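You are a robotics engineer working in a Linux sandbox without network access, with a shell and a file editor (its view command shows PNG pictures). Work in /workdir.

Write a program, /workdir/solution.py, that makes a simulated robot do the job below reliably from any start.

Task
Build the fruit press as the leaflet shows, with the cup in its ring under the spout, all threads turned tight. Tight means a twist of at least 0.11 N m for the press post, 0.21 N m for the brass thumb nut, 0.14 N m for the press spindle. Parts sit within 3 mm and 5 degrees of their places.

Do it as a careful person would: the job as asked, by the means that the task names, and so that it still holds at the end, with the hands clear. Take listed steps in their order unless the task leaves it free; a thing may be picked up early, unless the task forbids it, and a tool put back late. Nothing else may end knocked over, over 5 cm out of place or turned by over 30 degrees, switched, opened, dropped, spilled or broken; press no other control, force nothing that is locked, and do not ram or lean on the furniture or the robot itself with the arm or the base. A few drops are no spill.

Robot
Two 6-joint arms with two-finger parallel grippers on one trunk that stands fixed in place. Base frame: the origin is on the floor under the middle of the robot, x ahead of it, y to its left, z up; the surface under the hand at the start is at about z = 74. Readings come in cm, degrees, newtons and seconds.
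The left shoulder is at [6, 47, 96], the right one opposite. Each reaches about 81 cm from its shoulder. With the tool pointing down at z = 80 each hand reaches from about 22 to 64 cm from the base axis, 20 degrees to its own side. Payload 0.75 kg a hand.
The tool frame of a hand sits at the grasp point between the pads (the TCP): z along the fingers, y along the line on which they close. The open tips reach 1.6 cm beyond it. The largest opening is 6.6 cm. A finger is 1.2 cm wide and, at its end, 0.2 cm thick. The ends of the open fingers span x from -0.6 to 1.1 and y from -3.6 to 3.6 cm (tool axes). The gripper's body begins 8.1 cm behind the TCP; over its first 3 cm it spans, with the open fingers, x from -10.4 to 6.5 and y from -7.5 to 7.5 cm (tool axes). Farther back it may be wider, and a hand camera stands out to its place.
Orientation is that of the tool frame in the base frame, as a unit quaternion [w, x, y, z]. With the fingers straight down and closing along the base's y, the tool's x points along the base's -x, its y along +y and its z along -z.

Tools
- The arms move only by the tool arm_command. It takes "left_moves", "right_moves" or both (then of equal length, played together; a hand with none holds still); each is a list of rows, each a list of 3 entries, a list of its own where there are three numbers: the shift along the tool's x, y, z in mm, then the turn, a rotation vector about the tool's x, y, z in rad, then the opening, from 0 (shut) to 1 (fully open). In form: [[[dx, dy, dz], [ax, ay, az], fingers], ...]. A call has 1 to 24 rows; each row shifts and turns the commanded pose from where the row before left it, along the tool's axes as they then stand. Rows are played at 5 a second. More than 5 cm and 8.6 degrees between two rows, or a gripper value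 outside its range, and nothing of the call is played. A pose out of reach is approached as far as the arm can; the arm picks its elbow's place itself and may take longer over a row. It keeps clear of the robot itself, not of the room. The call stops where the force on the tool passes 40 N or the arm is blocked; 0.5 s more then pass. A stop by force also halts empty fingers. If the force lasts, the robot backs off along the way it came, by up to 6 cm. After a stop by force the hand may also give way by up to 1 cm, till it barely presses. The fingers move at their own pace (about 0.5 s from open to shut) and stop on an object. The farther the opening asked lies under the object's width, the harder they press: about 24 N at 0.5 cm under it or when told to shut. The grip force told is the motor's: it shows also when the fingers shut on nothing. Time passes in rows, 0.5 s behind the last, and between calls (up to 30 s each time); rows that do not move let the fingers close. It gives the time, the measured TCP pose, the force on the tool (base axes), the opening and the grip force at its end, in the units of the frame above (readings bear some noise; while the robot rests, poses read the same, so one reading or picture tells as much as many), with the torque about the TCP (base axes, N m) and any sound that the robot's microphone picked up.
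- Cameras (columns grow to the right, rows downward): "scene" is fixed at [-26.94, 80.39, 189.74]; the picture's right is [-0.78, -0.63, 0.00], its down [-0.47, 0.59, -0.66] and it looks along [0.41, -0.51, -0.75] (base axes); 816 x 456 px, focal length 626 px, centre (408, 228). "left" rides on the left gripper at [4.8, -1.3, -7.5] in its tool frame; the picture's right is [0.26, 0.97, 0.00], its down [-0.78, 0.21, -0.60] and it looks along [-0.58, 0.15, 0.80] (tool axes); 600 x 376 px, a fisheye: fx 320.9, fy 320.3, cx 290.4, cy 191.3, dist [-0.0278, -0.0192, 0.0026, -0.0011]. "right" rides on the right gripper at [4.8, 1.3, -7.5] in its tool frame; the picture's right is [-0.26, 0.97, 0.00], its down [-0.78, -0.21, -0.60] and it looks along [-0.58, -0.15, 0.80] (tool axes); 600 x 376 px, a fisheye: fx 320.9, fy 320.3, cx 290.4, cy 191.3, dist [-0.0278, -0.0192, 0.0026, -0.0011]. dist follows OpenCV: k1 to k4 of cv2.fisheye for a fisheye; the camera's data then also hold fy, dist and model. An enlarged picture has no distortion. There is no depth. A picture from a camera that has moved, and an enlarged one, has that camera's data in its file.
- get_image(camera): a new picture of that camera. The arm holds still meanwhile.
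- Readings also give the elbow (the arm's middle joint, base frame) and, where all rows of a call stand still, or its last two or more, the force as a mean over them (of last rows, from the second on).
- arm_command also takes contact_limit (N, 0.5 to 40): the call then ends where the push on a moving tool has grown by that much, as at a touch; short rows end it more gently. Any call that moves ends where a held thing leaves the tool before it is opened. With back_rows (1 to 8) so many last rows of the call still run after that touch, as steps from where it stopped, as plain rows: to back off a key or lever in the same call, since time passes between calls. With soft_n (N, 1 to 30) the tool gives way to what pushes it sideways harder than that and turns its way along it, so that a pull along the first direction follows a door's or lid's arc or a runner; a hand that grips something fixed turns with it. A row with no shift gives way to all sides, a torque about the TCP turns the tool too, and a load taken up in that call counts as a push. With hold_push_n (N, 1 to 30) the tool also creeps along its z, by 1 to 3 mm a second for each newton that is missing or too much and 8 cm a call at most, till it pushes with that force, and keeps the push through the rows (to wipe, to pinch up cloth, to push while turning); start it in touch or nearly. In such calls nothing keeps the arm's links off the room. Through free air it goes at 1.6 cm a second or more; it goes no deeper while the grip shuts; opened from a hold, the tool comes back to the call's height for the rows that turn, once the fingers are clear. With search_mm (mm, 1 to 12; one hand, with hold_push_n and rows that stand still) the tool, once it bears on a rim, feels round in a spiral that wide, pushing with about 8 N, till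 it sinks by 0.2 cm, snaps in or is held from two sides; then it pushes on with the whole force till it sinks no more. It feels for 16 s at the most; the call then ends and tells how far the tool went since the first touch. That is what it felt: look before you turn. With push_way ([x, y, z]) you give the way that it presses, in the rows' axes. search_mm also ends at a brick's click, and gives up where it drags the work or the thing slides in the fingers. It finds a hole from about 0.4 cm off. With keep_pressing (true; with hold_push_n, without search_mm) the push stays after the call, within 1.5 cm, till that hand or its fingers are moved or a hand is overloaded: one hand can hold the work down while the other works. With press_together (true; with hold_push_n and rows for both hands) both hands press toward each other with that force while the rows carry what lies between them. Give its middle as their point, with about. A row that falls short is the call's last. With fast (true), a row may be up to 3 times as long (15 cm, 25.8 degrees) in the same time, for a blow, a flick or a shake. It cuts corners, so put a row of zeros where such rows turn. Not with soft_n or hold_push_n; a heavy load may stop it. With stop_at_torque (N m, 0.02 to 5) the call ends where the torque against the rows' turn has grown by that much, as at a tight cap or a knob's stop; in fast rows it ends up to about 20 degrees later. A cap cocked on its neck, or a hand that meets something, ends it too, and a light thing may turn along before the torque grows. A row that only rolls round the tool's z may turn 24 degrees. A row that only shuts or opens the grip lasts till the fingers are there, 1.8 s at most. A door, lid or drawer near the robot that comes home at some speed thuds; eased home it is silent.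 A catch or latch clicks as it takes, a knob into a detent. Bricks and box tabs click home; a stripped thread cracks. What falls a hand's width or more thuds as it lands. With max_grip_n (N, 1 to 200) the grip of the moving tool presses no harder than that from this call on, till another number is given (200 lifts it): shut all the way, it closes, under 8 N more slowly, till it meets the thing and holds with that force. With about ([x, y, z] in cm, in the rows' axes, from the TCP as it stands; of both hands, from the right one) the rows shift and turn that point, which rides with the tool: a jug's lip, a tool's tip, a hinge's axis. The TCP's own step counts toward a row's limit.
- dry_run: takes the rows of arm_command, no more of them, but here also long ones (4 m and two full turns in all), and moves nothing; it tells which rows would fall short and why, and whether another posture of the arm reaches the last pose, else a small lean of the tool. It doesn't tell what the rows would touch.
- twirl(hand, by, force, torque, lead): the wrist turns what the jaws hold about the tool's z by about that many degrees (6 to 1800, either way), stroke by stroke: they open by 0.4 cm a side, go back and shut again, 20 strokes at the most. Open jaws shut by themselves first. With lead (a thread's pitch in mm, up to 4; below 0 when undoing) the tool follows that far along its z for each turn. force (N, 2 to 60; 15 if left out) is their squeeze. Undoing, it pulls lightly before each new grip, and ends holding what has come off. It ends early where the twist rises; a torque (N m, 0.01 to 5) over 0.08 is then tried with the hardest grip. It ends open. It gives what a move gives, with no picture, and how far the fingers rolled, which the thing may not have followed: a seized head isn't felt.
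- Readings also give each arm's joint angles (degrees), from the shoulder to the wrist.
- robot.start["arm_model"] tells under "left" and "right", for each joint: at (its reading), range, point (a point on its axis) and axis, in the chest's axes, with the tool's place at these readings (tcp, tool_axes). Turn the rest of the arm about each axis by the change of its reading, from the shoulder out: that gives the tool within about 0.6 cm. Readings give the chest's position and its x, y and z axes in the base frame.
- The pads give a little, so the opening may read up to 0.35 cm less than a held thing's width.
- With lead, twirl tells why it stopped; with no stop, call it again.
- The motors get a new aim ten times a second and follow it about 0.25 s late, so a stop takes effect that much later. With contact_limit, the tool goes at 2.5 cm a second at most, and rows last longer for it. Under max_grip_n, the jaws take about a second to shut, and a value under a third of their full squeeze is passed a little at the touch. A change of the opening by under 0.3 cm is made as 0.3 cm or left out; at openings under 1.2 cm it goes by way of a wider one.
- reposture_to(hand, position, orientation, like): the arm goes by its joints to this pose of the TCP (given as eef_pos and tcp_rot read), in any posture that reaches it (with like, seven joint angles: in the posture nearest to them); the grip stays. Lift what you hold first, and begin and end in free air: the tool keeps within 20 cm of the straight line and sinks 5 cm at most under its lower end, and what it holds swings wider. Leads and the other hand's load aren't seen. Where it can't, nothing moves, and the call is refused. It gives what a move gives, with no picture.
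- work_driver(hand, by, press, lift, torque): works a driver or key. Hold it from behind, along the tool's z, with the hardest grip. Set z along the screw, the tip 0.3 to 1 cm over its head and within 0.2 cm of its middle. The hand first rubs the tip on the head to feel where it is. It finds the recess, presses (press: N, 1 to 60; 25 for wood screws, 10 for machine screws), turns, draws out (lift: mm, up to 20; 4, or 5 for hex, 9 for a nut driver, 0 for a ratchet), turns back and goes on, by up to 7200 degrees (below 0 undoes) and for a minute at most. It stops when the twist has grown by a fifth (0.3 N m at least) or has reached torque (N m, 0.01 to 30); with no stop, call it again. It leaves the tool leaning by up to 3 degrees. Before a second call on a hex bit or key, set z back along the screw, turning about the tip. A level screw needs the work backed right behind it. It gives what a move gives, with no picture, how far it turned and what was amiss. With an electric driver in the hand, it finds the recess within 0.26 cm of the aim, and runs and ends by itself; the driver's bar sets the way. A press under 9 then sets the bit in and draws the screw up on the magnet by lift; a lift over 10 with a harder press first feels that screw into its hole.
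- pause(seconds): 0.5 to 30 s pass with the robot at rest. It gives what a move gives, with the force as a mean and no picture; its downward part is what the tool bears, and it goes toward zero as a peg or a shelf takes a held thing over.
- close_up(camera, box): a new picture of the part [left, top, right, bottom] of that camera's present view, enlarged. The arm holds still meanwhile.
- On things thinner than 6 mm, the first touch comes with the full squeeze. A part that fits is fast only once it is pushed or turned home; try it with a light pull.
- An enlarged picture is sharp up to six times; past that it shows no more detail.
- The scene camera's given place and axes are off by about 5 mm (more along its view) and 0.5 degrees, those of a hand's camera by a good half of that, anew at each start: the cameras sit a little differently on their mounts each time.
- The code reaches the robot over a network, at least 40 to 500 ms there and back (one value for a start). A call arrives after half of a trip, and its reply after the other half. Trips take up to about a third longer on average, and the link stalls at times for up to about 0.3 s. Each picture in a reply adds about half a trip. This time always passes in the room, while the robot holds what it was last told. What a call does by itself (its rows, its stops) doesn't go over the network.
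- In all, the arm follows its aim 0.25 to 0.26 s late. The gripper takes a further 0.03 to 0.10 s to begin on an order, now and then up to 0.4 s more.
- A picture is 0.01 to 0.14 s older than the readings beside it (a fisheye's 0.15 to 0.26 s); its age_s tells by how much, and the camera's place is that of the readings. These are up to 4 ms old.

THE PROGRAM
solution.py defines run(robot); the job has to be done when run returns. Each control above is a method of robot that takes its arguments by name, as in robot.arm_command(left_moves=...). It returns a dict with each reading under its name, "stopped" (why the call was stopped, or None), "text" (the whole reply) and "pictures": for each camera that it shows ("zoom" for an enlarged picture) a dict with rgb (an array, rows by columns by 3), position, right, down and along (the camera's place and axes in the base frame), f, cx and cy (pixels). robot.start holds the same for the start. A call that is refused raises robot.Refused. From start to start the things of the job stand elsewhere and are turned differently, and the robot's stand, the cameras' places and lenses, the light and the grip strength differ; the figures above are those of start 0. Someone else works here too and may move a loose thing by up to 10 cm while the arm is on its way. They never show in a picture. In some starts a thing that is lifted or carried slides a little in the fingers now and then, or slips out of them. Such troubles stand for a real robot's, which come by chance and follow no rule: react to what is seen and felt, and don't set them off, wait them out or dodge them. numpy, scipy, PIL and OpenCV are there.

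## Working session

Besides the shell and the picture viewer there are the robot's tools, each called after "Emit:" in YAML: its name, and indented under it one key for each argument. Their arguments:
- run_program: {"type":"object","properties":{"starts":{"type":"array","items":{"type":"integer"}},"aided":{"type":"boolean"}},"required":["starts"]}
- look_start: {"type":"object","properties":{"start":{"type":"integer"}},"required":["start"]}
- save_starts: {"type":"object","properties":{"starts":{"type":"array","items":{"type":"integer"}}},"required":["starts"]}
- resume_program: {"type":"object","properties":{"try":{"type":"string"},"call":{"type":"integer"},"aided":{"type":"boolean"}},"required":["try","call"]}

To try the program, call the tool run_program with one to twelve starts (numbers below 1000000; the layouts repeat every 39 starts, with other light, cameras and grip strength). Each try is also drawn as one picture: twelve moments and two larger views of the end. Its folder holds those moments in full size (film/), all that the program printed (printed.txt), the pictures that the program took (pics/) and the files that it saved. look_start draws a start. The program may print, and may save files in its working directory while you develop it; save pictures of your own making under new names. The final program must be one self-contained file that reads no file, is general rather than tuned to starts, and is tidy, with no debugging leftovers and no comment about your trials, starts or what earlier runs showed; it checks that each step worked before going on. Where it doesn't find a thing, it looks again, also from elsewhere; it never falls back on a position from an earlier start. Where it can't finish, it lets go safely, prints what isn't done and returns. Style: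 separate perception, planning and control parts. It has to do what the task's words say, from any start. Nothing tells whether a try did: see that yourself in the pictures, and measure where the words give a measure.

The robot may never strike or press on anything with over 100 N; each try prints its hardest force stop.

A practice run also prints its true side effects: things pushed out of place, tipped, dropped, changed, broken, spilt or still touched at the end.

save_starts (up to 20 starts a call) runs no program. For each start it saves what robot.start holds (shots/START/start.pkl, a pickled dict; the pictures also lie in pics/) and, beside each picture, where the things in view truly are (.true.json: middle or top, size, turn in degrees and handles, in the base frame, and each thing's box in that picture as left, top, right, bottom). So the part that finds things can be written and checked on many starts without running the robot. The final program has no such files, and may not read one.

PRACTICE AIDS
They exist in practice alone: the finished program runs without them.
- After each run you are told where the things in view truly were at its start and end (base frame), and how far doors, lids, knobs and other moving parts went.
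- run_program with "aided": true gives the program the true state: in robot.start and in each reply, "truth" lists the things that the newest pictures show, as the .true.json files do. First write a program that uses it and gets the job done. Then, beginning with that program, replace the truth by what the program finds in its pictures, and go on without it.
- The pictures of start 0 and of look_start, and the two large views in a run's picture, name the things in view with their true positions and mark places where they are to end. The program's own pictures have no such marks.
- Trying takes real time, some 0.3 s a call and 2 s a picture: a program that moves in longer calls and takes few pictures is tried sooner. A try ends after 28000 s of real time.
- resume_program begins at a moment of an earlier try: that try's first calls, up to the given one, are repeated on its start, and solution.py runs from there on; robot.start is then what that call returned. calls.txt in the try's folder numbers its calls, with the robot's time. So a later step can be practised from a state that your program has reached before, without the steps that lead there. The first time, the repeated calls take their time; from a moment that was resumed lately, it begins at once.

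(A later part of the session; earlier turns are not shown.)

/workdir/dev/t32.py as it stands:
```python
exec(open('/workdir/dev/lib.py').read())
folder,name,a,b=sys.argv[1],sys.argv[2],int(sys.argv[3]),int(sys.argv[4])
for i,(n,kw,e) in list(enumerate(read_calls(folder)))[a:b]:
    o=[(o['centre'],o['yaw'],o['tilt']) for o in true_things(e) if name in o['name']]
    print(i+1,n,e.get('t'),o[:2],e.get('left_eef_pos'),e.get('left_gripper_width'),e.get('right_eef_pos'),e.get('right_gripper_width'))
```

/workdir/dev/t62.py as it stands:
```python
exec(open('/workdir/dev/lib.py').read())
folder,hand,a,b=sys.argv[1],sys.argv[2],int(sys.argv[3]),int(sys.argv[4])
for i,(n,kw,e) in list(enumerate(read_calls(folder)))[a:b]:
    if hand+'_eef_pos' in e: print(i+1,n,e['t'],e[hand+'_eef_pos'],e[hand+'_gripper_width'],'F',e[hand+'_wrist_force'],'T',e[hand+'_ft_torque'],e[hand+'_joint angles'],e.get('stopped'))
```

```bash
cd /workdir; export OMP_NUM_THREADS=1 OPENBLAS_NUM_THREADS=1; python dev/t32.py runs/037_start19 post 410 424; grep -a "HEARD\|STOP" runs/037_start19/printed.txt | tail -5; python dev/t62.py runs/037_start19 right 412 420;  sed -n 1,312p src/d_vision.py
```

```text
411 arm_command 791.2 [([44.2, -24.5, 83.7], -89.0, 0)] [48.65, -1.92, 94.65] 3.5 [41.52, -48.25, 92.28] 2.93
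412 close_up None [([44.2, -24.5, 83.7], -89.0, 0)] None None None None
413 arm_command 793.1 [([44.2, -24.5, 83.7], -89.0, 0)] [48.64, -1.91, 94.69] 3.5 [43.22, -47.23, 89.62] 2.93
414 arm_command 794.5 [([44.2, -24.5, 83.7], -89.0, 0)] [48.64, -1.9, 94.73] 3.5 [44.27, -46.58, 88.2] 2.93
415 arm_command 795.6 [([44.2, -24.5, 83.7], -89.0, 0)] [48.64, -1.9, 94.75] 3.5 [44.41, -46.56, 88.17] 1.71
416 arm_command 797.6 [([44.2, -24.5, 83.7], -89.0, 0)] [48.64, -1.88, 94.82] 3.5 [44.5, -46.52, 91.22] 1.71
417 arm_command 801.6 [([44.2, -24.5, 83.7], -89.0, 0)] [54.24, 20.49, 97.3] 3.5 [44.6, -46.53, 91.36] 1.71
418 arm_command 806.7 [([44.2, -24.5, 83.7], -89.0, 0)] [54.19, 20.49, 97.25] 3.5 [58.07, -12.02, 99.61] 0.0
419 reposture_to 807.6 [([44.2, -24.5, 83.7], -89.0, 0)] [54.19, 20.49, 97.25] 3.5 [58.04, -12.0, 99.59] 0.0
420 arm_command 808.4 [([44.2, -24.5, 83.7], -89.0, 0)] [54.19, 20.49, 97.25] 3.5 [58.04, -12.0, 99.61] 0.0
421 arm_command 809.4 [([44.2, -24.5, 83.7], -89.0, 0)] [54.2, 20.49, 97.26] 3.5 [58.06, -12.03, 99.63] 0.61
422 arm_command 811.1 [([44.2, -24.5, 83.7], -89.0, 0)] [54.2, 20.48, 97.26] 3.5 [56.86, -12.9, 101.13] 0.61
423 arm_command 812.7 [([44.2, -24.5, 83.7], -89.0, 0)] [54.2, 20.48, 97.26] 3.5 [55.14, -14.18, 103.18] 0.61
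424 arm_command 816.8 [([44.2, -24.5, 83.7], -89.0, 0)] [54.21, 20.48, 97.26] 3.5 [53.82, -14.65, 103.95] 0.61
survey 118; s54 57; s18 49; s-18 75; s-54 70; s-90 68; s-126 37; s-162 48; s162 66; s126 53; s90 23; hoop 44; ram 53;    STOP 418 stopped in row 18 (right hand): the held thing left the tool; the commanded pose is now the measured one
   HEARD 418 thud
413 arm_command 793.1 [43.22, -47.23, 89.62] 2.93 F [-2.2, 0.6, 1.4] T [0.08, 0.07, 0.11] [-14.1, -1.0, 0.0, 136.5, 67.7, 28.6, -101.9] None
414 arm_command 794.5 [44.27, -46.58, 88.2] 2.93 F [-1.9, -0.1, 0.0] T [0.13, -0.01, 0.02] [-12.1, 2.8, 0.0, 135.3, 71.6, 26.5, -105.0] None
415 arm_command 795.6 [44.41, -46.56, 88.17] 1.71 F [-2.9, -0.6, 1.0] T [-0.12, 0.14, -0.06] [-11.9, 2.9, 0.0, 135.2, 72.4, 26.1, -105.6] None
416 arm_command 797.6 [44.5, -46.52, 91.22] 1.71 F [1.3, 0.4, -4.9] T [-0.01, -0.06, -0.09] [-12.0, -1.7, 0.0, 133.2, 61.3, 28.9, -93.0] None
417 arm_command 801.6 [44.6, -46.53, 91.36] 1.71 F [1.0, 0.4, -4.9] T [-0.02, 0.0, -0.08] [-12.0, -1.8, 0.0, 133.1, 61.3, 28.9, -93.0] None
418 arm_command 806.7 [58.07, -12.02, 99.61] 0.0 F [-1.1, -1.2, -0.5] T [0.08, -0.06, -0.04] [32.5, 25.4, 0.0, 81.8, 12.7, 20.7, -49.1] stopped in row 18 (right hand): the held thing left the tool; the commanded pose is now the measured one
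419 reposture_to 807.6 [58.04, -12.0, 99.59] 0.0 F [0.0, 0.8, 0.2] T [0.0, -0.04, -0.02] [32.5, 25.4, 0.0, 81.8, 12.8, 20.8, -49.2] None
420 arm_command 808.4 [58.04, -12.0, 99.61] 0.0 F [-0.3, -0.6, -0.5] T [-0.03, -0.03, 0.04] [32.5, 25.4, 0.0, 81.7, 12.8, 20.8, -49.2] None
# ======================================================================================================================
# Perception: from pictures to poses
# ======================================================================================================================

Fit = namedtuple("Fit", "pose information support seen")


class Picture:
    """A pinhole picture, the pose of its camera, and what is known to stand in the way."""

    def __init__(self, data):
        self.rgb = data["rgb"]
        self.stated = pose(data["position"], squared_up(np.stack([data["right"], data["down"], data["along"]], 1)))
        self.camera = self.stated
        self.focal, self.centre = data["f"], np.array([data["cx"], data["cy"]]) - 0.5
        self.size = np.array(self.rgb.shape[1::-1])
        self.covered = np.zeros(self.rgb.shape[:2], np.uint8)
        self.hiders = []
        self.light = cv2.GaussianBlur((self.rgb / np.float32(128)) ** np.float32(2.2), (0, 0), 0.8)

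    def pixels(self, points):
        """Where points that are given in the camera's frame lie in the picture."""
        return points[..., :2] / points[..., 2:].clip(0.3) * self.focal + self.centre

    def cover(self, corners, margin):
        """Marks the hull of some points, given in the camera's frame, as hiding what lies behind it."""
        hull = cv2.convexHull(self.pixels(corners).clip(-2e4, 2e4).astype(np.int32))
        cv2.fillConvexPoly(self.covered, hull, 1)
        cv2.polylines(self.covered, [hull], True, 1, 2 * max(1, round(margin)))

    def shows(self, frame, points, solids=()):
        """Which points of a part with this pose and these solids can be seen."""
        local = moved(inv(self.camera) @ frame, points)
        pixels = self.pixels(local)
        shown = (local[:, 2] > 1) & (pixels > 4).all(1) & (pixels < self.size - 5).all(1)
        shown[shown] = self.covered[pixels[shown, 1].astype(int), pixels[shown, 0].astype(int)] == 0
        obstacles = placed(frame, solids) + self.hiders
        if obstacles and shown.any():
            shown[shown] = ~Solids(obstacles).hide(self.camera[:3, 3], moved(frame, points[shown]))
        return shown

    def colours(self):
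        """How well each pixel passes for each colour that the parts have, from 0 to 255."""
        rgb = cv2.GaussianBlur(self.rgb, (0, 0), 1.0).astype(np.float32) + 4
        ratios = np.log(rgb[..., :2] / rgb[..., 1:])
        grey = (np.abs(ratios).max(2) < 0.2) & (rgb[..., 1] > 70) & (self.covered == 0)
        bench = np.median(rgb[grey], 0) if grey.sum() > 500 else np.full(3, 130.0)
        red, green, blue = np.moveaxis(np.log(rgb / bench), 2, 0)

        def above(value, low, high):
            return ((value - low) / (high - low)).clip(0, 1).astype(np.float32)

        warm, reddish = above(red - blue, 0.2, 0.4), above(red - 3 * green + 2 * blue, -0.2, 0.1)
        bright = above(np.maximum(red, green), -0.65, -0.4)
        shares = {"red": warm * reddish, "wood": warm * (1 - reddish), "plain": 1 - warm, "light": bright,
                  "metal": (1 - warm) * above(cv2.dilate(green, np.ones((3, 3))), -0.45, -0.05),
                  "dark": (1 - warm) * (1 - bright), "paper": above(red - blue, 0.04, 0.1) * above(blue, -0.6, -0.4)}
        return {name: (255 * share).astype(np.uint8) for name, share in shares.items()}

    def profiles(self, pixels, normals, signs, steps):
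        """Along the normal of each pixel: how steeply the light changes, and the contrast where that peaks."""
        profile = 0
        for aside in (-1.5, 0, 1.5):
            at = (pixels + aside * normals[:, ::-1] * [1, -1])[:, None] + normals[:, None] * steps[:, None]
            profile = profile + cv2.remap(self.light, at.astype(np.float32), None, cv2.INTER_LINEAR,
                                          borderMode=cv2.BORDER_REPLICATE) / 3
        slope = np.gradient(profile, steps[1] - steps[0], axis=1)
        strength = np.where(signs[:, None] * slope[..., 0] < 0, 0, norm(slope, axis=2))
        peak = np.zeros(strength.shape, bool)
        peak[:, 1:-1] = (strength[:, 1:-1] >= strength[:, 2:]) & (strength[:, 1:-1] >= strength[:, :-2])
        return strength, peak * strength / np.sqrt(profile.mean(2) + 0.02) * 64

    def edges_across(self, pixels, normals, signs, reach):
        """For each pixel the offset along its normal to the likeliest edge within reach, and that edge's contrast."""
        steps = np.arange(-reach - 0.5, reach + 0.51, 0.5)
        strength, contrast = self.profiles(pixels, normals, signs, steps)
        best = (np.sqrt(contrast) * np.exp(-0.8 * (steps / reach) ** 2)).argmax(1).clip(1, len(steps) - 2)
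        before, at, after = (strength[np.arange(len(pixels)), best + k] for k in (-1, 0, 1))
        offsets = steps[best] + (0.25 * (before - after) / np.minimum(before - 2 * at + after, -1e-6)).clip(-0.5, 0.5)
        return offsets, contrast[np.arange(len(pixels)), best]


def sureness(contrast):
    return ((contrast - 2) / 6).clip(0, 1)


def projected(pictures, shape, frame):
    """The visible edges of a posed shape: for each picture their pixels, normals and signs, and for all of them
    how they move along their normals with a twist of the shape."""
    outlines, rates = [], [np.zeros((0, 6))]
    for picture in pictures:
        view = inv(picture.camera) @ frame
        points, ways, signs = shape.outline(inv(view)[:3, 3])
        shown = picture.shows(frame, points, shape.solids)
        if shown.any():
            points, local = points[shown], moved(view, points[shown])
            pixels = picture.pixels(local)
            along = picture.pixels(local + 0.01 * ways[shown] @ view[:3, :3].T) - pixels
            normals = along[:, ::-1] * [1, -1] / (norm(along, axis=1, keepdims=True) + 1e-12)
            pull = np.c_[normals, -(normals * local[:, :2]).sum(1) / local[:, 2]] * picture.focal / local[:, 2:] @ view[:3, :3]
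            outlines.append((picture, pixels, normals, signs[shown]))
            rates.append(np.c_[pull, np.cross(points, pull)])
    return outlines, np.vstack(rates)


def likely_twists(pictures, shape, guess, doubt, count):
    """Draws twists of a guessed pose from their covariance and breeds those that put most edges on the pictures'."""
    outlines, rates = projected(pictures, shape, guess)
    if len(rates) < 8:
        return [np.zeros(6)]
    scatter = math.sqrt(np.einsum("ni,ij,nj->n", rates, doubt, rates).mean())
    reach, random = int(min(150, 4 * scatter + 6)), np.random.default_rng(0)
    merit = np.vstack([np.sqrt(sureness(picture.profiles(*outline, np.arange(-reach, reach + 1.0))[1]))
                       for picture, *outline in outlines]).astype(np.float32)
    chosen = random.permutation(len(rates))[:220]
    rates, merit = rates[chosen], merit[chosen]
    prior, metric = inv(doubt), rates.T @ rates / len(rates)
    twists = np.vstack([np.zeros(6), 1.3 * random.multivariate_normal(np.zeros(6), doubt, 3000)])
    for blur in np.geomspace(max(2.0, scatter / 3.5), 1.5, 4):
        soft = np.max([np.roll(merit, k, 1) * (1 - (k / (1.8 * blur)) ** 2) for k in range(-int(1.8 * blur), int(1.8 * blur) + 1)], 0)
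        soft -= 0.7 * soft.mean(1, keepdims=True)
        columns = (twists @ rates.T + reach + 0.5).astype(int).clip(0, 2 * reach)
        scores = soft[np.arange(len(rates)), columns].mean(1) - np.einsum("ni,ij,nj->n", twists, prior, twists) / 250
        best = twists[np.argsort(-scores)[:60]]
        steps = random.multivariate_normal(np.zeros(6), inv(4 * prior + 10 * metric / blur ** 2), (24, len(best)))
        twists = np.vstack([best, *(best + steps)])
    distinct = [best[0]]
    for twist in best:
        if len(distinct) < count and all((twist - other) @ metric @ (twist - other) > 6 for other in distinct):
            distinct.append(twist)
    return distinct


def refine(pictures, shape, guess, prior, frame):
    """Moves a shape from a pose that is nearly right till its edges lie on the pictures'."""
    for reach in (6, 4.5, 3.5, 2.5, 2):
        outlines, rates = projected(pictures, shape, frame)
        if not outlines:
            return Fit(frame, np.zeros((6, 6)), 0.0, 0)
        offsets, contrast = np.hstack([picture.edges_across(*outline, reach) for picture, *outline in outlines])
        twist, known = np.zeros(6), to_twist(inv(guess) @ frame)
        for width in (0.7, 0.45, 0.3):
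            trust = sureness(contrast) / (1 + ((offsets - rates @ twist) / (width * reach)) ** 2) ** 2 / (0.45 * reach) ** 2
            information = rates.T @ (rates * trust[:, None])
            twist = np.linalg.solve(information + prior, rates.T @ (trust * offsets) - prior @ known)
        frame = frame @ from_twist(twist)
    agreeing = np.sqrt(sureness(contrast)) * np.exp(-0.5 * ((offsets - rates @ twist) / 0.8) ** 2)
    return Fit(frame, information, agreeing.mean(), len(offsets))


def fit_shape(pictures, shape, guess, doubt):
    """The pose in which a shape agrees best with some pictures, given a guess and the covariance of its twist."""
    prior = inv(doubt)

    def merit(fit):
        twist = to_twist(inv(guess) @ fit.pose)
        return fit.support - twist @ prior @ twist / 250

    fits = []
    for twist in likely_twists(pictures, shape, guess, doubt, 3):
        if not fits or max(fit.support for fit in fits) < 0.8:
            fits.append(refine(pictures, shape, guess, prior, guess @ from_twist(twist)))
    return max(fits, key=merit)


def colour_support(picture, shape, frame):
    """The share of a posed shape's visible spots that have their colour, for the colour that does worst."""
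    points, shares = np.array([point for _, point in shape.spots]), {}
    pixels = picture.pixels(moved(inv(picture.camera) @ frame, points)).round().astype(int)
    for (colour, _), (x, y), shown in zip(shape.spots, pixels, picture.shows(frame, points)):
        if shown:
            shares.setdefault(colour, []).append(picture.colours[colour][y, x] / 255)
    return min(map(np.mean, shares.values()), default=0.0)


def likely_places(picture, shape, area, yaws=None, level=TABLE, cell=0.3, count=4):
    """Poses at which an upright shape may stand in the area (middle, half sizes), judged by key edges and colours.

    The picture is laid flat at each height that matters, so that moving the shape only shifts its pattern."""
    keys = shape.keys[np.linspace(0, len(shape.keys) - 1, min(len(shape.keys), 110)).astype(int)]
    spots = np.array([point for _, point in shape.spots])
    border = int(norm(np.vstack([keys[:, :2], spots[:, :2]]), axis=1).max() / cell) + 2
    middle, half = np.asarray(area[0][:2]), (np.ones(2) * area[1] / cell).astype(int)
    x, y = np.meshgrid(*(middle[i] + cell * np.arange(-half[i] - border, half[i] + border + 1) for i in (0, 1)))
    soft = cv2.GaussianBlur(picture.rgb, (0, 0), max(0.5, 0.45 * cell * picture.focal / norm(picture.camera[:3, 3] - [*middle, level])))
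    layers = {}

    def layer(z):
        if z not in layers:
            at = picture.pixels(moved(inv(picture.camera), np.stack([x, y, 0 * x + level + z], -1))).astype(np.float32)
            hidden = cv2.dilate(cv2.remap(picture.covered, at, None, cv2.INTER_NEAREST, borderValue=1), np.ones((3, 3)))
            flat = cv2.remap(soft, at, None, cv2.INTER_LINEAR).astype(np.float32)
            slopes = cv2.Sobel(flat, -1, 1, 0) / 8, cv2.Sobel(flat, -1, 0, 1) / 8
            across = [np.abs(slopes[1] * math.cos(a) - slopes[0] * math.sin(a)).max(2) for a in np.arange(8) * np.pi / 8]
            maps = {k: cv2.GaussianBlur((across[k] - across[k - 4]) / (across[k] + across[k - 4] + 4), (0, 0), 0.6)
                    for k in range(8)}
            maps.update({name: cv2.remap(picture.colours[name], at, None, cv2.INTER_LINEAR) / np.float32(255) - 0.7
                         for name in {name for name, _ in shape.spots}})
            layers[z] = {name: np.where(hidden, np.float32(0), values) for name, values in maps.items()}
        return layers[z]

    yaws = (np.arange(0, shape.period, 4.0) if shape.period else [0.0]) if yaws is None else yaws
    scores = np.zeros((len(yaws), 2 * half[1] + 1, 2 * half[0] + 1), np.float32)
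    for score, yaw in zip(scores, yaws):
        ways = np.round((np.degrees(np.arctan2(keys[:, 4], keys[:, 3])) + yaw) / 22.5).astype(int) % 8
        for points, names in ((keys[:, :3], ways), (spots, [name for name, _ in shape.spots])):
            total = np.zeros_like(score)
            for (u, v), z, name in zip(np.round(moved(turn("z", yaw), points)[:, :2] / cell).astype(int) + border,
                                       np.round(points[:, 2] * 2) / 2, names):
                total += layer(z)[name][v:v + score.shape[0], u:u + score.shape[1]]
            score += total / len(points)
    best, turned, places = scores.max(0), scores.argmax(0), []
    for _ in range(count):
        v, u = np.unravel_index(best.argmax(), best.shape)
        if best[v, u] > 0:
            places.append((best[v, u], standing(*(middle + cell * ([u, v] - half)), level, yaws[turned[v, u]])))
        cv2.circle(best, (int(u), int(v)), int(1.5 / cell), -1.0, -1)
    return places


def fisheye_slopes(lens, pixels):
    """The directions, as slopes against the camera's axis, in which pixels of a hand's camera look."""
    plain = (pixels - [lens["cx"], lens["cy"]]) / [lens["f"], lens["fy"]]
    bent = angle = norm(plain, axis=-1, keepdims=True) + 1e-9
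    for _ in range(6):
        angle = bent / np.polyval([*lens["dist"][::-1], 1], angle ** 2)
    return plain / bent * np.tan(angle)


class Zoom:
    """Chooses the box of a hand's camera whose enlargement, the square round its corners, holds a given field."""

    def __init__(self, lens):
        height, width = lens["rgb"].shape[:2]
        columns = [span for span in itertools.combinations(range(0, width + 1, 20), 2) if span[1] - span[0] >= 80]
        rows = [span for span in itertools.combinations(range(0, height + 1, 25), 2) if span[1] - span[0] >= 50]
        self.boxes = np.array([(left, top, right, bottom) for left, right in columns for top, bottom in rows])
        slopes = fisheye_slopes(lens, self.boxes[:, [[0, 1], [2, 1], [0, 3], [2, 3]]])
        self.middles, self.halves = (slopes.min(1) + slopes.max(1)) / 2, np.ptp(slopes, axis=1).max(1) / 2

    def box_for(self, points, margin):
        slopes = (points[:, :2] / points[:, 2:].clip(0.3)).clip(-2, 2)
        needed = np.maximum(self.middles - slopes.min(0), slopes.max(0) - self.middles).max(1) + margin
        return self.boxes[(self.halves + 8 * (needed - self.halves).clip(0)).argmin()].tolist()


Sighting = namedtuple("Sighting", "hand joints press whitening")


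class Calibration:
    """Where the press stands, and by how much both arms are off their drawing.

    All of it is solved together from the poses in which the hands' cameras have seen the press."""

    DOUBT = np.r_[12, 12, 0.03, 2, np.tile([1.2, 0.6, 0.6, 3.5, 2, 3.5, 0.3, 0.3, 0.6, 0.005, 0.005, 0.005,
                                            0.25, 0.3, 0.2, 0.005, 0.005, 0.002], 2)]
    OWN = {"left": slice(4, 22), "right": slice(22, 40)}
    SLACK = spread(0.05, 0.1)

    def __init__(self, mounts):
        self.chains, self.sightings = {hand: Chain(hand, mount) for hand, mount in mounts.items()}, []
        self.expected = np.r_[48, 5, TABLE, np.zeros(37)]
        self.values, self.covariance = self.expected.copy(), np.diag(self.DOUBT ** 2)

    @property
    def press(self):
        return standing(*self.values[:4])

    def expect(self, place, within):
        self.values[:2] = self.expected[:2] = place
        self.covariance[[0, 1], [0, 1]] = within ** 2

    def _misses(self, hand, joints, seen):
        """How far off the press is expected from where a camera sees it, and how that changes with each value."""
        chain, own = Chain(hand, self.chains[hand].stated_mount), self.OWN[hand]

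        def miss(values):
            return to_twist(inv(chain.adjust(values[own]).camera(joints) @ seen) @ standing(*values[:4]))

        at, steps = miss(self.values), np.diag(1e-4 * self.DOUBT)
        rates = np.zeros(at.shape + self.values.shape)
        for k in np.r_[0:4, own]:
            rates[..., k] = (miss(self.values + steps[k]) - at) / steps[k, k]
        return at, rates

    def doubt(self, hand, joints):
        """The covariance of the press's pose, as a hand's camera will see it at these joint readings."""
        seen = inv(self.chains[hand].camera(joints)) @ self.press
        rates, carry = self._misses(hand, joints, seen)[1], adjoint(inv(seen))
        return rates @ self.covariance @ rates.T + carry @ self.SLACK @ carry.T

    def add(self, hand, joints, seen, information):
        """Takes in a sighting, in place of those from much the same posture."""
        carry = adjoint(inv(seen))
        noise = inv(information / 4 + inv(spread(10, 30))) + carry @ self.SLACK @ carry.T
        self.sightings = [s for s in self.sightings if s.hand != hand or np.abs(s.joints - joints).max() > 3]
        self.sightings.append(Sighting(hand, joints, seen, np.linalg.cholesky(inv(noise)).T))
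        groups = [(hand, *(np.array([s[k] for s in self.sightings if s.hand == hand]) for k in (1, 2, 3)))
                  for hand in sorted({s.hand for s in self.sightings})]
        for softness in (np.inf, 8.0, 4.0):
            misses = [(whitening, *self._misses(hand, joints, seen)) for hand, joints, seen, whitening in groups]
            at = np.vstack([np.einsum("nij,nj->ni", whitening, miss) for whitening, miss, _ in misses])
            rates = np.vstack([whitening @ rates for whitening, _, rates in misses])
            trust = 1 / (1 + (at ** 2).sum(1) / softness ** 2)
            self.covariance = inv(np.einsum("n,nij,nik->jk", trust, rates, rates) + np.diag(self.DOUBT ** -2.0))
            self.values = self.values - self.covariance @ (np.einsum("n,nij,ni->j", trust, rates, at)
                                                           + (self.values - self.expected) / self.DOUBT ** 2)
        for hand, chain in self.chains.items():
            chain.adjust(self.values[self.OWN[hand]])
```

```bash
cd /workdir; export OMP_NUM_THREADS=1 OPENBLAS_NUM_THREADS=1; ls runs/037_start19/film | tail -5; ls runs/037_start19/show | tail -5;  grep -a "HEARD\|STOP" runs/037_start17/printed.txt | cut -c1-250 | tail; sed -n '/DONE s90/,$p' runs/037_start17/notes.txt | grep -v "anchor\|side view" | cut -c1-200 | head -60; python dev/t32.py runs/037_start17 hoop 280 295
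```

```text
07_329s.png
08_418s.png
09_522s.png
10_683s.png
11_820s.png
0410_anchor_right.jpg
0410_measure_ram_left.jpg
0410_measure_ram_right.jpg
0412_locate_post2.jpg
0412_locate_postrack.jpg
survey 151; s54 66; s18 48; s-18 34; s-54 36; s-90 41; s-126 41; s-162 35; s162 62; s126 40; s90 50;    STOP 290 stopped in row 6 (right hand): the held thing left the tool; the commanded pose is now the measured one
[283] DONE s90 
[283] pick hoop right cost=4.46 width=1.53 at=[1.99 6.   1.09] tilt=20.02
[286] locate hoop support=0.68 seen=155 err=[ 0.1   0.01 -0.04  0.31 -0.25  0.08]
[288] approach 0 off=0.14 miss=[-0.06  0.12 -0.03] force=[-4.4 -1.6  1.6]
[289] closed hoop width=1.48 wanted=1.53 error=[ 0.08  0.11  0.   -0.15  0.4  -0.2 ] grip=23.60
[290] trouble the hoop has left the fingers 
[299] search hoop supports=[0.19 0.6  0.6 ] at=[ 64.08 -16.89  73.81] yaw=6.18 lean=0.07
[299] pick hoop right cost=4.90 width=1.53 at=[1.99 6.   1.09] tilt=19.93
[301] locate hoop support=0.69 seen=156 err=[-0.07  0.03  0.06 -0.   -0.12  0.1 ]
[303] approach 0 off=0.13 miss=[-0.08  0.08 -0.05] force=[-5.7 -2.8  1.2]
[304] closed hoop width=1.48 wanted=1.53 error=[ 0.11  0.07  0.02  0.25  0.02 -0.02] grip=23.30
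[305] lifted rise=[-0.01 -0.1   2.41] force=[ 0.7  0.6 -5.2]
[305] seat hoop cost=inf seat=0
[305] hand over hoop cost=1.22 at=[-2.   -6.    1.09]
[308] measure hoop right support=0.66 seen=105 err=[-0.04 -0.12  0.3  -2.42  0.61  0.2 ]
[311] measure hoop left support=0.65 seen=139 err=[ 0.14  0.04  0.04  0.07 -0.37 -0.47]
[313] approach 0 off=0.44 miss=[ 0.21 -0.05 -0.38] force=[-0.2  4.5 -1.5]
[314] approach 1 off=0.45 miss=[ 0.19  0.11 -0.39] force=[-0.4  3.9 -0.8]
[315] approach 2 off=0.16 miss=[ 0.13 -0.08 -0.06] force=[-0.1  2.4 -1.6]
[316] closed hoop width=1.48 wanted=1.53 error=[-0.06  0.11  0.1   0.07 -0.26 -0.25] grip=22.90
[320] seat hoop cost=1.50 seat=0
[325] measure hoop left support=0.60 seen=240 err=[-0.04  0.07  0.69  4.23 -2.14  0.25]
[325] measure hoop right support=0.60 seen=240 err=[-0.04  0.07  0.69  4.23 -2.14  0.25]
[326] approach 0 off=0.53 miss=[ 0.06 -0.5  -0.41] force=[ 1.1 -1.8  6.2]
[327] approach 1 off=0.34 miss=[ 0.15  0.24 -0.49] force=[ 1.7 -0.5  0.9]
[328] pushed goal=0.60 lag=0.00 at=[ 0.17  0.02  0.85 -0.37 -0.21  0.17] force=[ 4.6 -4.9  0.8]
[329] pushed goal=-0.25 lag=0.00 at=[ 0.27 -0.32  0.72 -1.11 -0.91  0.  ] force=[-3.4  1.7 11.5]
[330] pushed goal=-0.70 lag=0.00 at=[ 0.32 -0.35  0.7  -1.41 -1.15  0.2 ] force=[-4.6  2.9 14.8]
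[331] seat hoop cost=1.73 seat=0
[335] measure hoop left support=0.58 seen=211 err=[-0.   -0.01  0.06 -0.69  0.68 -0.76]
[335] measure hoop right support=0.58 seen=211 err=[-0.   -0.01  0.06 -0.69  0.68 -0.76]
[336] approach 0 off=0.39 miss=[ 0.11 -0.35 -0.1 ] force=[0.  0.1 2.5]
[337] approach 1 off=0.23 miss=[ 0.14  0.07 -0.37] force=[ 0.5 -1.4  1.6]
[338] approach 2 off=0.25 miss=[-0.05 -0.24 -0.21] force=[ 0.1 -1.4  2.6]
[339] approach 3 off=0.30 miss=[ 0.11  0.25 -0.33] force=[ 0.4 -0.9 -0.1]
[340] approach 4 off=0.21 miss=[-0.06 -0.16 -0.37] force=[ 1.2 -0.9 -0.7]
[341] approach 5 off=0.34 miss=[ 0.09  0.25 -0.33] force=[-0.3  0.3  0.1]
[342] pushed goal=0.60 lag=0.00 at=[ 0.15 -0.11  0.97 -0.67 -0.59 -0.05] force=[ 4.5 -5.3  1.1]
[343] pushed goal=-0.25 lag=0.00 at=[ 0.23 -0.32  0.89 -1.19 -1.24  0.21] force=[-2.8  1.8 12.2]
[344] pushed goal=-0.70 lag=0.00 at=[ 0.32 -0.3   0.85 -1.54 -1.72  0.2 ] force=[-3.5  2.5 15.1]
[345] seat hoop cost=1.81 seat=0
[349] measure hoop left support=0.57 seen=236 err=[-0.01 -0.07 -0.03 -0.09 -0.21  0.56]
[349] measure hoop right support=0.57 seen=236 err=[-0.01 -0.07 -0.03 -0.09 -0.21  0.56]
[350] approach 0 off=0.24 miss=[ 0.17 -0.06 -0.14] force=[-0.7  0.2  0.5]
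[351] approach 1 off=0.12 miss=[-0.01 -0.11 -0.18] force=[-0.5  0.3  0.1]
[352] pushed goal=0.60 lag=0.00 at=[ 0.1  -0.38  0.92 -0.69 -0.51 -0.41] force=[ 3.  -4.9  1.8]
[353] pushed goal=-0.25 lag=0.00 at=[ 0.31 -0.38  0.89 -1.1  -1.13  0.17] force=[-2.8  1.6 11.5]
[354] pushed goal=-0.70 lag=0.00 at=[ 0.49 -0.39  0.85 -1.63 -1.5   0.25] force=[-5.1  4.  14.2]
[355] seat hoop cost=1.33 seat=0
[359] measure hoop left support=0.58 seen=217 err=[ 0.01  0.1  -0.08  0.31 -0.41  0.42]
[359] measure hoop right support=0.58 seen=217 err=[ 0.01  0.1  -0.08  0.31 -0.41  0.42]
[360] approach 0 off=0.38 miss=[ 0.32 -0.07 -0.23] force=[-0.1 -0.2  1.6]
[361] approach 1 off=0.56 miss=[-0.16 -0.48 -0.41] force=[ 2.1 -2.4  5.4]
[362] pushed goal=0.60 lag=0.00 at=[-0.15 -0.41  0.96 -0.27 -0.51 -0.47] force=[ 4.2 -4.6  1.2]
[363] pushed goal=-0.25 lag=0.00 at=[ 0.07 -0.58  0.88 -1.11 -1.2  -0.34] force=[-5.6  4.5 11. ]
[364] pushed goal=-0.70 lag=0.00 at=[ 0.19 -0.61  0.87 -1.52 -1.52  0.11] force=[-3.4  0.5 15.3]
[365] seat hoop cost=1.84 seat=0
[369] measure hoop left support=0.57 seen=238 err=[-0.04 -0.09  0.14  0.26  0.12 -0.52]
[369] measure hoop right support=0.57 seen=238 err=[-0.04 -0.09  0.14  0.26  0.12 -0.52]
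[370] approach 0 off=0.24 miss=[-0.07 -0.21 -0.2 ] force=[-1.2  1.1  1.2]
281 arm_command 616.1 [([63.9, -17.0, 74.8], -173.0, 0)] [53.63, 15.12, 94.0] 1.6 [50.16, -1.51, 101.99] 6.59
282 close_up None [([63.9, -17.0, 74.8], -173.0, 0)] None None None None
283 close_up None [([63.9, -17.0, 74.8], -173.0, 0)] None None None None
284 arm_command 623.5 [([63.9, -17.0, 74.8], -173.0, 0)] [53.57, 15.14, 94.05] 1.6 [56.38, -11.5, 91.28] 2.61
285 arm_command 628.0 [([63.9, -17.0, 74.8], -173.0, 0)] [53.51, 15.17, 94.13] 1.6 [61.01, -23.08, 80.85] 2.61
286 close_up None [([63.9, -17.0, 74.8], -173.0, 0)] None None None None
287 arm_command 630.7 [([63.9, -17.0, 74.8], -173.0, 0)] [53.49, 15.17, 94.17] 1.6 [62.22, -23.11, 77.86] 2.61
288 arm_command 632.4 [([63.9, -17.0, 74.8], -173.0, 0)] [53.49, 15.19, 94.19] 1.6 [62.73, -23.16, 76.11] 2.61
289 arm_command 633.7 [([64.2, -17.0, 75.0], -174.0, 2)] [53.48, 15.19, 94.21] 1.6 [62.99, -23.24, 76.2] 1.48
290 arm_command 635.7 [([64.0, -17.1, 74.8], -174.0, 0)] [53.47, 15.19, 94.23] 1.6 [63.22, -23.17, 79.21] 0.0
291 reposture_to 636.9 [([64.0, -17.1, 74.8], -174.0, 0)] [53.49, 15.2, 94.24] 1.6 [63.23, -23.15, 79.23] 0.0
292 arm_command 638.0 [([64.0, -17.1, 74.8], -174.0, 0)] [53.49, 15.2, 94.24] 1.6 [63.24, -23.15, 79.25] 0.0
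293 arm_command 639.6 [([64.0, -17.1, 74.8], -174.0, 0)] [53.49, 15.2, 94.24] 1.6 [63.26, -23.14, 79.26] 0.59
294 arm_command 641.5 [([64.0, -17.1, 74.8], -174.0, 0)] [53.49, 15.2, 94.24] 1.6 [62.46, -22.97, 80.85] 0.59
295 arm_command 643.4 [([64.0, -17.1, 74.8], -174.0, 0)] [53.49, 15.19, 94.24] 1.6 [61.4, -22.75, 83.53] 0.59
```

```bash
cd /workdir; for s in 38 34 16 22 19 17 0 14 5 35 36 30; do echo == $s; grep -a "held thing left\|thud" runs/037_start$s/printed.txt | cut -c1-200 | sed 's/.*STOP/STOP/' | head -6; done; ls runs/037_start19
```

```text
== 38
== 34
   HEARD 320 thud
== 16
== 22
== 19
STOP 418 stopped in row 18 (right hand): the held thing left the tool; the comm
   HEARD 418 thud
== 17
STOP 290 stopped in row 6 (right hand): the held thing left the tool; the commanded pose is now 
== 0
   HEARD 335 thud
STOP 637 stopped in row 6 (left hand): the held thing left the tool; the commanded pose is now the measured one
== 14
== 5
== 35
== 36
== 30
calls.pkl
calls.txt
cases
film
film.png
notes.txt
pics
printed.txt
show
solution.py
state
```

View /workdir/runs/037_start19/film/11_820s.png

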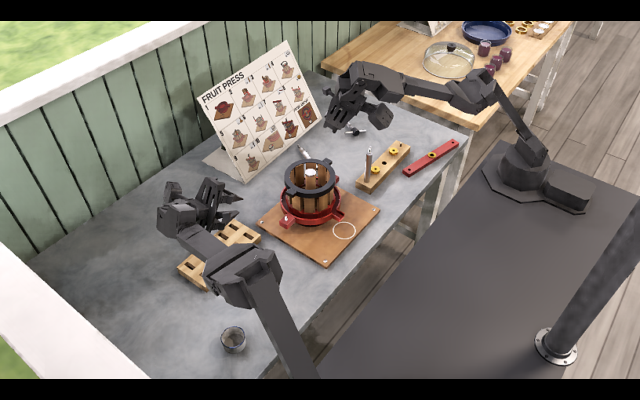

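```bash
cd /workdir; export OMP_NUM_THREADS=1 OPENBLAS_NUM_THREADS=1; tail -22 runs/037_start19/printed.txt | cut -c1-200; ls runs/037_start19/pics | tail -3; sed -n '/DONE s90/,$p' runs/037_start0/notes.txt | grep -n "637\|636\|635\|63[0-9]\]" | cut -c1-200
```

```text
  File "solution.py", line 2465, in install
    self.find(part, target)
    ~~~~~~~~~^^^^^^^^^^^^^^
  File "solution.py", line 2112, in find
    seen = self.eyes.search(part, pictures, about, guesses) if pictures else None
           ~~~~~~~~~~~~~~~~^^^^^^^^^^^^^^^^^^^^^^^^^^^^^^^^
  File "solution.py", line 1346, in search
    findings = [confirmed(pictures, part.shape, guess, spread([0.4, 0.4, 0.4], [2, 2, 3])) for guess in guesses]
                ~~~~~~~~~^^^^^^^^^^^^^^^^^^^^^^^^^^^^^^^^^^^^^^^^^^^^^^^^^^^^^^^^^^^^^^^^^
  File "solution.py", line 1168, in confirmed
    findings = [finding_in(picture, shape, guess, doubt) for picture in pictures]
                ~~~~~~~~~~^^^^^^^^^^^^^^^^^^^^^^^^^^^^^^
  File "solution.py", line 1163, in finding_in
    return Finding(fit.pose, fit.support * min(1, 0.2 + colour_support(picture, shape, fit.pose)), share * (fit.seen >= 20))
                                                        ~~~~~~~~~~~~~~^^^^^^^^^^^^^^^^^^^^^^^^^^
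  File "solution.py", line 898, in colour_support
    pixels = picture.pixels(moved(inv(picture.camera) @ frame, points)).round().astype(int)
                            ~~~~~^^^^^^^^^^^^^^^^^^^^^^^^^^^^^^^^^^^^^
  File "solution.py", line 79, in moved
    return np.asarray(points, float) @ np.swapaxes(frame[..., :3, :3], -1, -2) + (
           ~~~~~~~~~~~~~~~~~~~~~~~~~~^~~~~~~~~~~~~~~~~~~~~~~~~~~~~~~~~~~~~~~~~
ValueError: matmul: Input operand 1 has a mismatch in its core dimension 0, with gufunc signature (n?,k),(k,m?)->(n?,m?) (size 3 is different from 0)
471_zoom.png
473_zoom.json
473_zoom.png
241:[630] anchor right support=0.67 seen=549 err=[ 0.05  0.05 -0.05 -0.11  0.04 -0.15]
242:[630] measure yoke left support=0.82 seen=363 err=[ 0.08 -0.02  0.   -0.61  0.04 -0.05]
243:[630] measure yoke right support=0.82 seen=363 err=[ 0.08 -0.02  0.   -0.61  0.04 -0.05]
244:[630] placed yoke off=[ 0.08 -0.02  0.   -0.61  0.04 -0.05] at=[ 0.02  0.08 18.18] yaw=89.95
245:[630] DONE yoke 
246:[630] pick nut 1 left cost=1.46 width=3.00 at=[-0.07  0.    1.12] tilt=44.91
247:[632] locate post rack support=0.89 seen=109 err=[ 0.13  0.08 -0.12  0.22 -0.39  0.05]
248:[632] locate nut 1 support=0.94 seen=46 err=[-0.03 -0.03 -0.02 -0.12  0.08 -0.  ]
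249:[634] approach 0 off=0.25 miss=[-0.23 -0.05 -0.07] force=[-3.   7.8  2.4]
250:[635] approach 1 off=0.12 miss=[-0.07  0.1   0.02] force=[-2.1  6.1  2. ]
251:[636] closed nut 1 width=2.91 wanted=3.00 error=[ 0.07 -0.01 -0.1  -0.1  -0.01 -0.2 ] grip=24.10
252:[637] trouble the nut 1 has left the fingers 
990:[1632] side view merit=13.25 stay=True sight=[ -4.59 -21.32  10.66] across=0.75
991:[1633] anchor left support=0.48 seen=687 err=[-0.07 -0.03 -0.04  0.03  0.34  0.05]
992:[1634] anchor right support=0.64 seen=392 err=[-0.1   0.01  0.   -0.01  0.44  0.14]
993:[1634] measure spindle left support=0.61 seen=148 err=[-0.    0.    0.    0.03  0.01 -0.02]
994:[1634] measure spindle right support=0.61 seen=148 err=[-0.    0.    0.    0.03  0.01 -0.02]
995:[1634] placed spindle off=[-0.    0.    0.    0.03  0.01 -0.02] at=[ 0.02  0.04 16.92] yaw=0.77
996:[1637] push angle=124 lag=0.67 up=0.06 F=4.99
997:[1638] push angle=154 lag=0.53 up=0.15 F=6.20
998:[1639] push angle=184 lag=0.83 up=0.10 F=4.86
```

```bash
cd /workdir; for s in 22 35; do echo == $s; sed -n '/\] crank/,$p' runs/037_start$s/notes.txt | grep "crank\|push\|lean\|placed\|trouble" | cut -c1-170 | head -$([ $s = 22 ] && echo 26 || echo 95); done
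```

```text
== 22
[1061] crank Crank(merit=-50.5, hand='right', bearing=40.30108746650298, tilt=40, first=325.30108746650296) 
[1065] push angle=156 lag=-1.53 up=-0.11 F=5.79
[1066] push angle=185 lag=-0.68 up=-0.21 F=5.62
[1067] push angle=215 lag=-0.62 up=-0.17 F=4.93
[1071] placed spindle off=[ 0.01  0.02  0.01 -0.08 -0.29  0.44] at=[ 0.01  0.07 19.29] yaw=64.60
[1074] push angle=155 lag=-0.25 up=-0.10 F=4.43
[1075] push angle=185 lag=-0.75 up=-0.22 F=5.67
[1076] push angle=211 lag=3.17 up=-0.20 F=3.56
[1080] placed spindle off=[ 0.    0.01  0.    0.02 -0.01  0.07] at=[ 0.01  0.08 19.29] yaw=64.67
[1083] push angle=160 lag=-5.20 up=-0.06 F=5.98
[1084] push angle=187 lag=-2.28 up=-0.11 F=5.13
[1085] push angle=215 lag=-0.55 up=-0.08 F=3.56
[1089] placed spindle off=[-0.    0.    0.01 -0.11  0.03 -0.16] at=[ 0.    0.08 19.3 ] yaw=64.51
[1092] push angle=158 lag=-3.15 up=-0.19 F=5.31
[1093] push angle=187 lag=-2.93 up=-0.15 F=5.22
[1094] push angle=215 lag=-0.35 up=-0.19 F=5.45
[1098] placed spindle off=[-0.    0.01 -0.    0.04  0.01  0.01] at=[-0.    0.08 19.29] yaw=64.52
[1101] push angle=155 lag=-0.73 up=-0.07 F=4.78
[1102] push angle=186 lag=-1.69 up=-0.01 F=5.45
[1103] push angle=216 lag=-1.16 up=-0.11 F=5.21
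[1107] placed spindle off=[-0.    0.   -0.    0.04  0.02  0.04] at=[-0.01  0.08 19.29] yaw=64.56
[1110] push angle=157 lag=-2.69 up=-0.26 F=5.29
[1111] push angle=185 lag=-0.10 up=-0.25 F=5.47
[1112] push angle=216 lag=-1.33 up=-0.23 F=3.74
[1116] placed spindle off=[-0.    0.01 -0.    0.07  0.02 -0.04] at=[-0.02  0.08 19.29] yaw=64.53
[1119] push angle=155 lag=-0.77 up=-0.05 F=5.62
== 35
[883] crank Crank(merit=-15.5, hand='left', bearing=-46.293397866106346, tilt=5, first=238.70660213389365) 
[887] push angle=114 lag=0.53 up=0.11 F=2.72
[888] push angle=144 lag=0.19 up=0.11 F=4.52
[889] push angle=174 lag=0.49 up=0.08 F=3.65
[890] push angle=203 lag=1.55 up=0.13 F=5.49
[891] push angle=214 lag=0.83 up=0.13 F=4.66
[895] placed spindle off=[ 0.    0.02 -0.02  0.11 -0.05 -2.97] at=[-0.03  0.01 19.22] yaw=-3.44
[899] push angle=30 lag=-0.55 up=-0.05 F=5.45
[900] push angle=59 lag=0.86 up=0.03 F=2.20
[901] push angle=86 lag=3.19 up=0.00 F=-0.73
[902] push angle=112 lag=7.68 up=0.09 F=3.38
[903] push angle=145 lag=4.08 up=0.12 F=5.58
[904] push angle=179 lag=0.66 up=0.04 F=6.17
[905] push angle=210 lag=-0.69 up=0.10 F=4.48
[906] push angle=214 lag=0.25 up=0.12 F=4.41
[911] placed spindle off=[ 0.   -0.01  0.01 -0.16 -0.06 -0.39] at=[-0.04  0.02 18.94] yaw=178.57
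[915] push angle=30 lag=-0.21 up=-0.10 F=4.79
[916] push angle=58 lag=1.35 up=-0.02 F=2.51
[917] push angle=87 lag=2.64 up=-0.03 F=-0.80
[918] push angle=115 lag=4.11 up=0.12 F=3.06
[919] push angle=148 lag=1.66 up=0.09 F=5.54
[920] push angle=179 lag=0.36 up=0.02 F=5.38
[921] push angle=209 lag=0.34 up=0.07 F=4.10
[922] push angle=214 lag=0.48 up=0.06 F=5.54
[927] placed spindle off=[ 0.   -0.01  0.    0.03  0.03 -0.66] at=[-0.04  0.02 18.64] yaw=-1.46
[931] push angle=30 lag=-0.33 up=-0.11 F=5.76
[932] push angle=57 lag=2.31 up=0.03 F=3.02
[933] push angle=85 lag=4.16 up=-0.02 F=-0.78
[934] push angle=114 lag=5.10 up=0.13 F=4.18
[935] push angle=147 lag=2.27 up=0.12 F=5.46
[936] push angle=179 lag=0.87 up=-0.00 F=5.74
[937] push angle=208 lag=1.12 up=0.04 F=4.88
[938] push angle=213 lag=1.45 up=0.04 F=4.14
[943] placed spindle off=[-0.   -0.01 -0.   -0.02  0.05 -1.84] at=[-0.04  0.03 18.34] yaw=178.32
[947] push angle=30 lag=-0.30 up=-0.10 F=4.27
[948] push angle=57 lag=2.08 up=-0.01 F=3.36
[949] push angle=87 lag=3.00 up=-0.03 F=-0.46
[950] push angle=114 lag=5.77 up=0.11 F=4.46
[951] push angle=147 lag=2.73 up=0.10 F=5.09
[952] push angle=180 lag=-0.08 up=0.01 F=5.84
[953] push angle=210 lag=-0.52 up=0.04 F=4.97
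[954] push angle=213 lag=1.22 up=0.04 F=3.31
[959] placed spindle off=[-0.01  0.01 -0.    0.11  0.03 -1.1 ] at=[-0.04  0.05 18.04] yaw=-1.17
[963] push angle=30 lag=-0.42 up=-0.07 F=3.96
[964] push angle=57 lag=2.82 up=0.01 F=3.46
[965] push angle=84 lag=5.15 up=0.01 F=1.18
[966] push angle=113 lag=6.65 up=0.09 F=3.00
[967] push angle=148 lag=1.52 up=0.07 F=5.97
[968] push angle=179 lag=0.99 up=-0.03 F=5.85
[969] push angle=209 lag=0.57 up=0.03 F=4.25
[970] push angle=214 lag=0.02 up=0.05 F=3.97
[975] placed spindle off=[-0.    0.01  0.    0.04 -0.    0.03] at=[-0.04  0.04 17.74] yaw=178.77
[979] push angle=29 lag=0.34 up=-0.02 F=4.90
[980] push angle=57 lag=2.41 up=0.01 F=2.85
[981] push angle=87 lag=2.61 up=0.01 F=-0.83
[982] push angle=112 lag=7.00 up=0.12 F=4.21
[983] push angle=146 lag=3.04 up=0.01 F=5.98
[984] push angle=180 lag=-0.46 up=0.02 F=7.09
[985] push angle=210 lag=-0.96 up=0.04 F=4.54
[986] push angle=215 lag=-0.68 up=0.04 F=4.57
[991] placed spindle off=[ 0.    0.    0.   -0.03 -0.    0.31] at=[-0.04  0.05 17.44] yaw=-1.65
[995] push angle=30 lag=-0.56 up=-0.07 F=4.65
[996] push angle=58 lag=1.65 up=0.04 F=2.87
[997] push angle=86 lag=3.41 up=-0.00 F=-0.36
[998] push angle=111 lag=8.22 up=0.09 F=3.91
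[999] push angle=147 lag=2.24 up=0.07 F=5.22
[1000] push angle=179 lag=0.07 up=0.01 F=5.18
[1001] push angle=210 lag=-0.13 up=0.06 F=4.62
[1002] push angle=214 lag=0.25 up=0.06 F=3.64
[1007] placed spindle off=[-0.    0.    0.    0.04 -0.03  0.67] at=[-0.05  0.05 17.15] yaw=179.64
[1011] push angle=30 lag=-0.60 up=-0.01 F=5.55
[1012] push angle=58 lag=1.38 up=0.03 F=1.94
[1013] push angle=87 lag=2.95 up=0.09 F=-0.57
[1014] push angle=113 lag=6.56 up=0.15 F=3.61
[1015] push angle=140 lag=9.42 up=0.03 F=6.94
[1016] push angle=164 lag=15.63 up=-0.11 F=20.02
[1017] lean went=2.46 up=-0.13 F=4.60 force=[-2.6  4.   2.4] radius=2.92
[1024] placed spindle off=[-0.06 -0.05 -0.02 -0.26  0.08 -1.48] at=[-0.05 -0.02 16.91] yaw=45.62
[1028] push angle=91 lag=-1.97 up=-0.06 F=-0.78
[1029] push angle=121 lag=-1.35 up=-0.12 F=2.90
[1030] push angle=152 lag=-2.29 up=-0.15 F=4.26
[1031] push angle=167 lag=12.15 up=-0.12 F=23.05
[1032] push angle=167 lag=42.85 up=-0.09 F=4.39
[1033] lean went=-0.18 up=-0.09 F=2.90 force=[-2.   2.1  2.1] radius=3.21
[1040] placed spindle off=[-0.   -0.02 -0.   -0.16  0.04 -0.04] at=[-0.03 -0.04 16.9 ] yaw=45.24
[1044] push angle=90 lag=-0.19 up=-0.08 F=-1.47
[1045] push angle=119 lag=0.10 up=-0.12 F=2.35
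[1046] push angle=151 lag=-1.70 up=-0.12 F=4.36
[1047] push angle=167 lag=12.17 up=-0.12 F=22.48
[1048] push angle=166 lag=43.22 up=-0.08 F=3.18
[1049] lean went=-0.51 up=-0.06 F=6.22 force=[-4.3  4.5 -1.8] radius=3.21
[1056] placed spindle off=[ 0.   -0.01 -0.   -0.07 -0.04  0.05] at=[-0.02 -0.05 16.9 ] yaw=45.29
[1060] push angle=94 lag=0.35 up=-0.09 F=-2.31
[1061] push angle=124 lag=0.93 up=-0.21 F=2.97
[1062] push angle=156 lag=-1.50 up=-0.15 F=4.58
```

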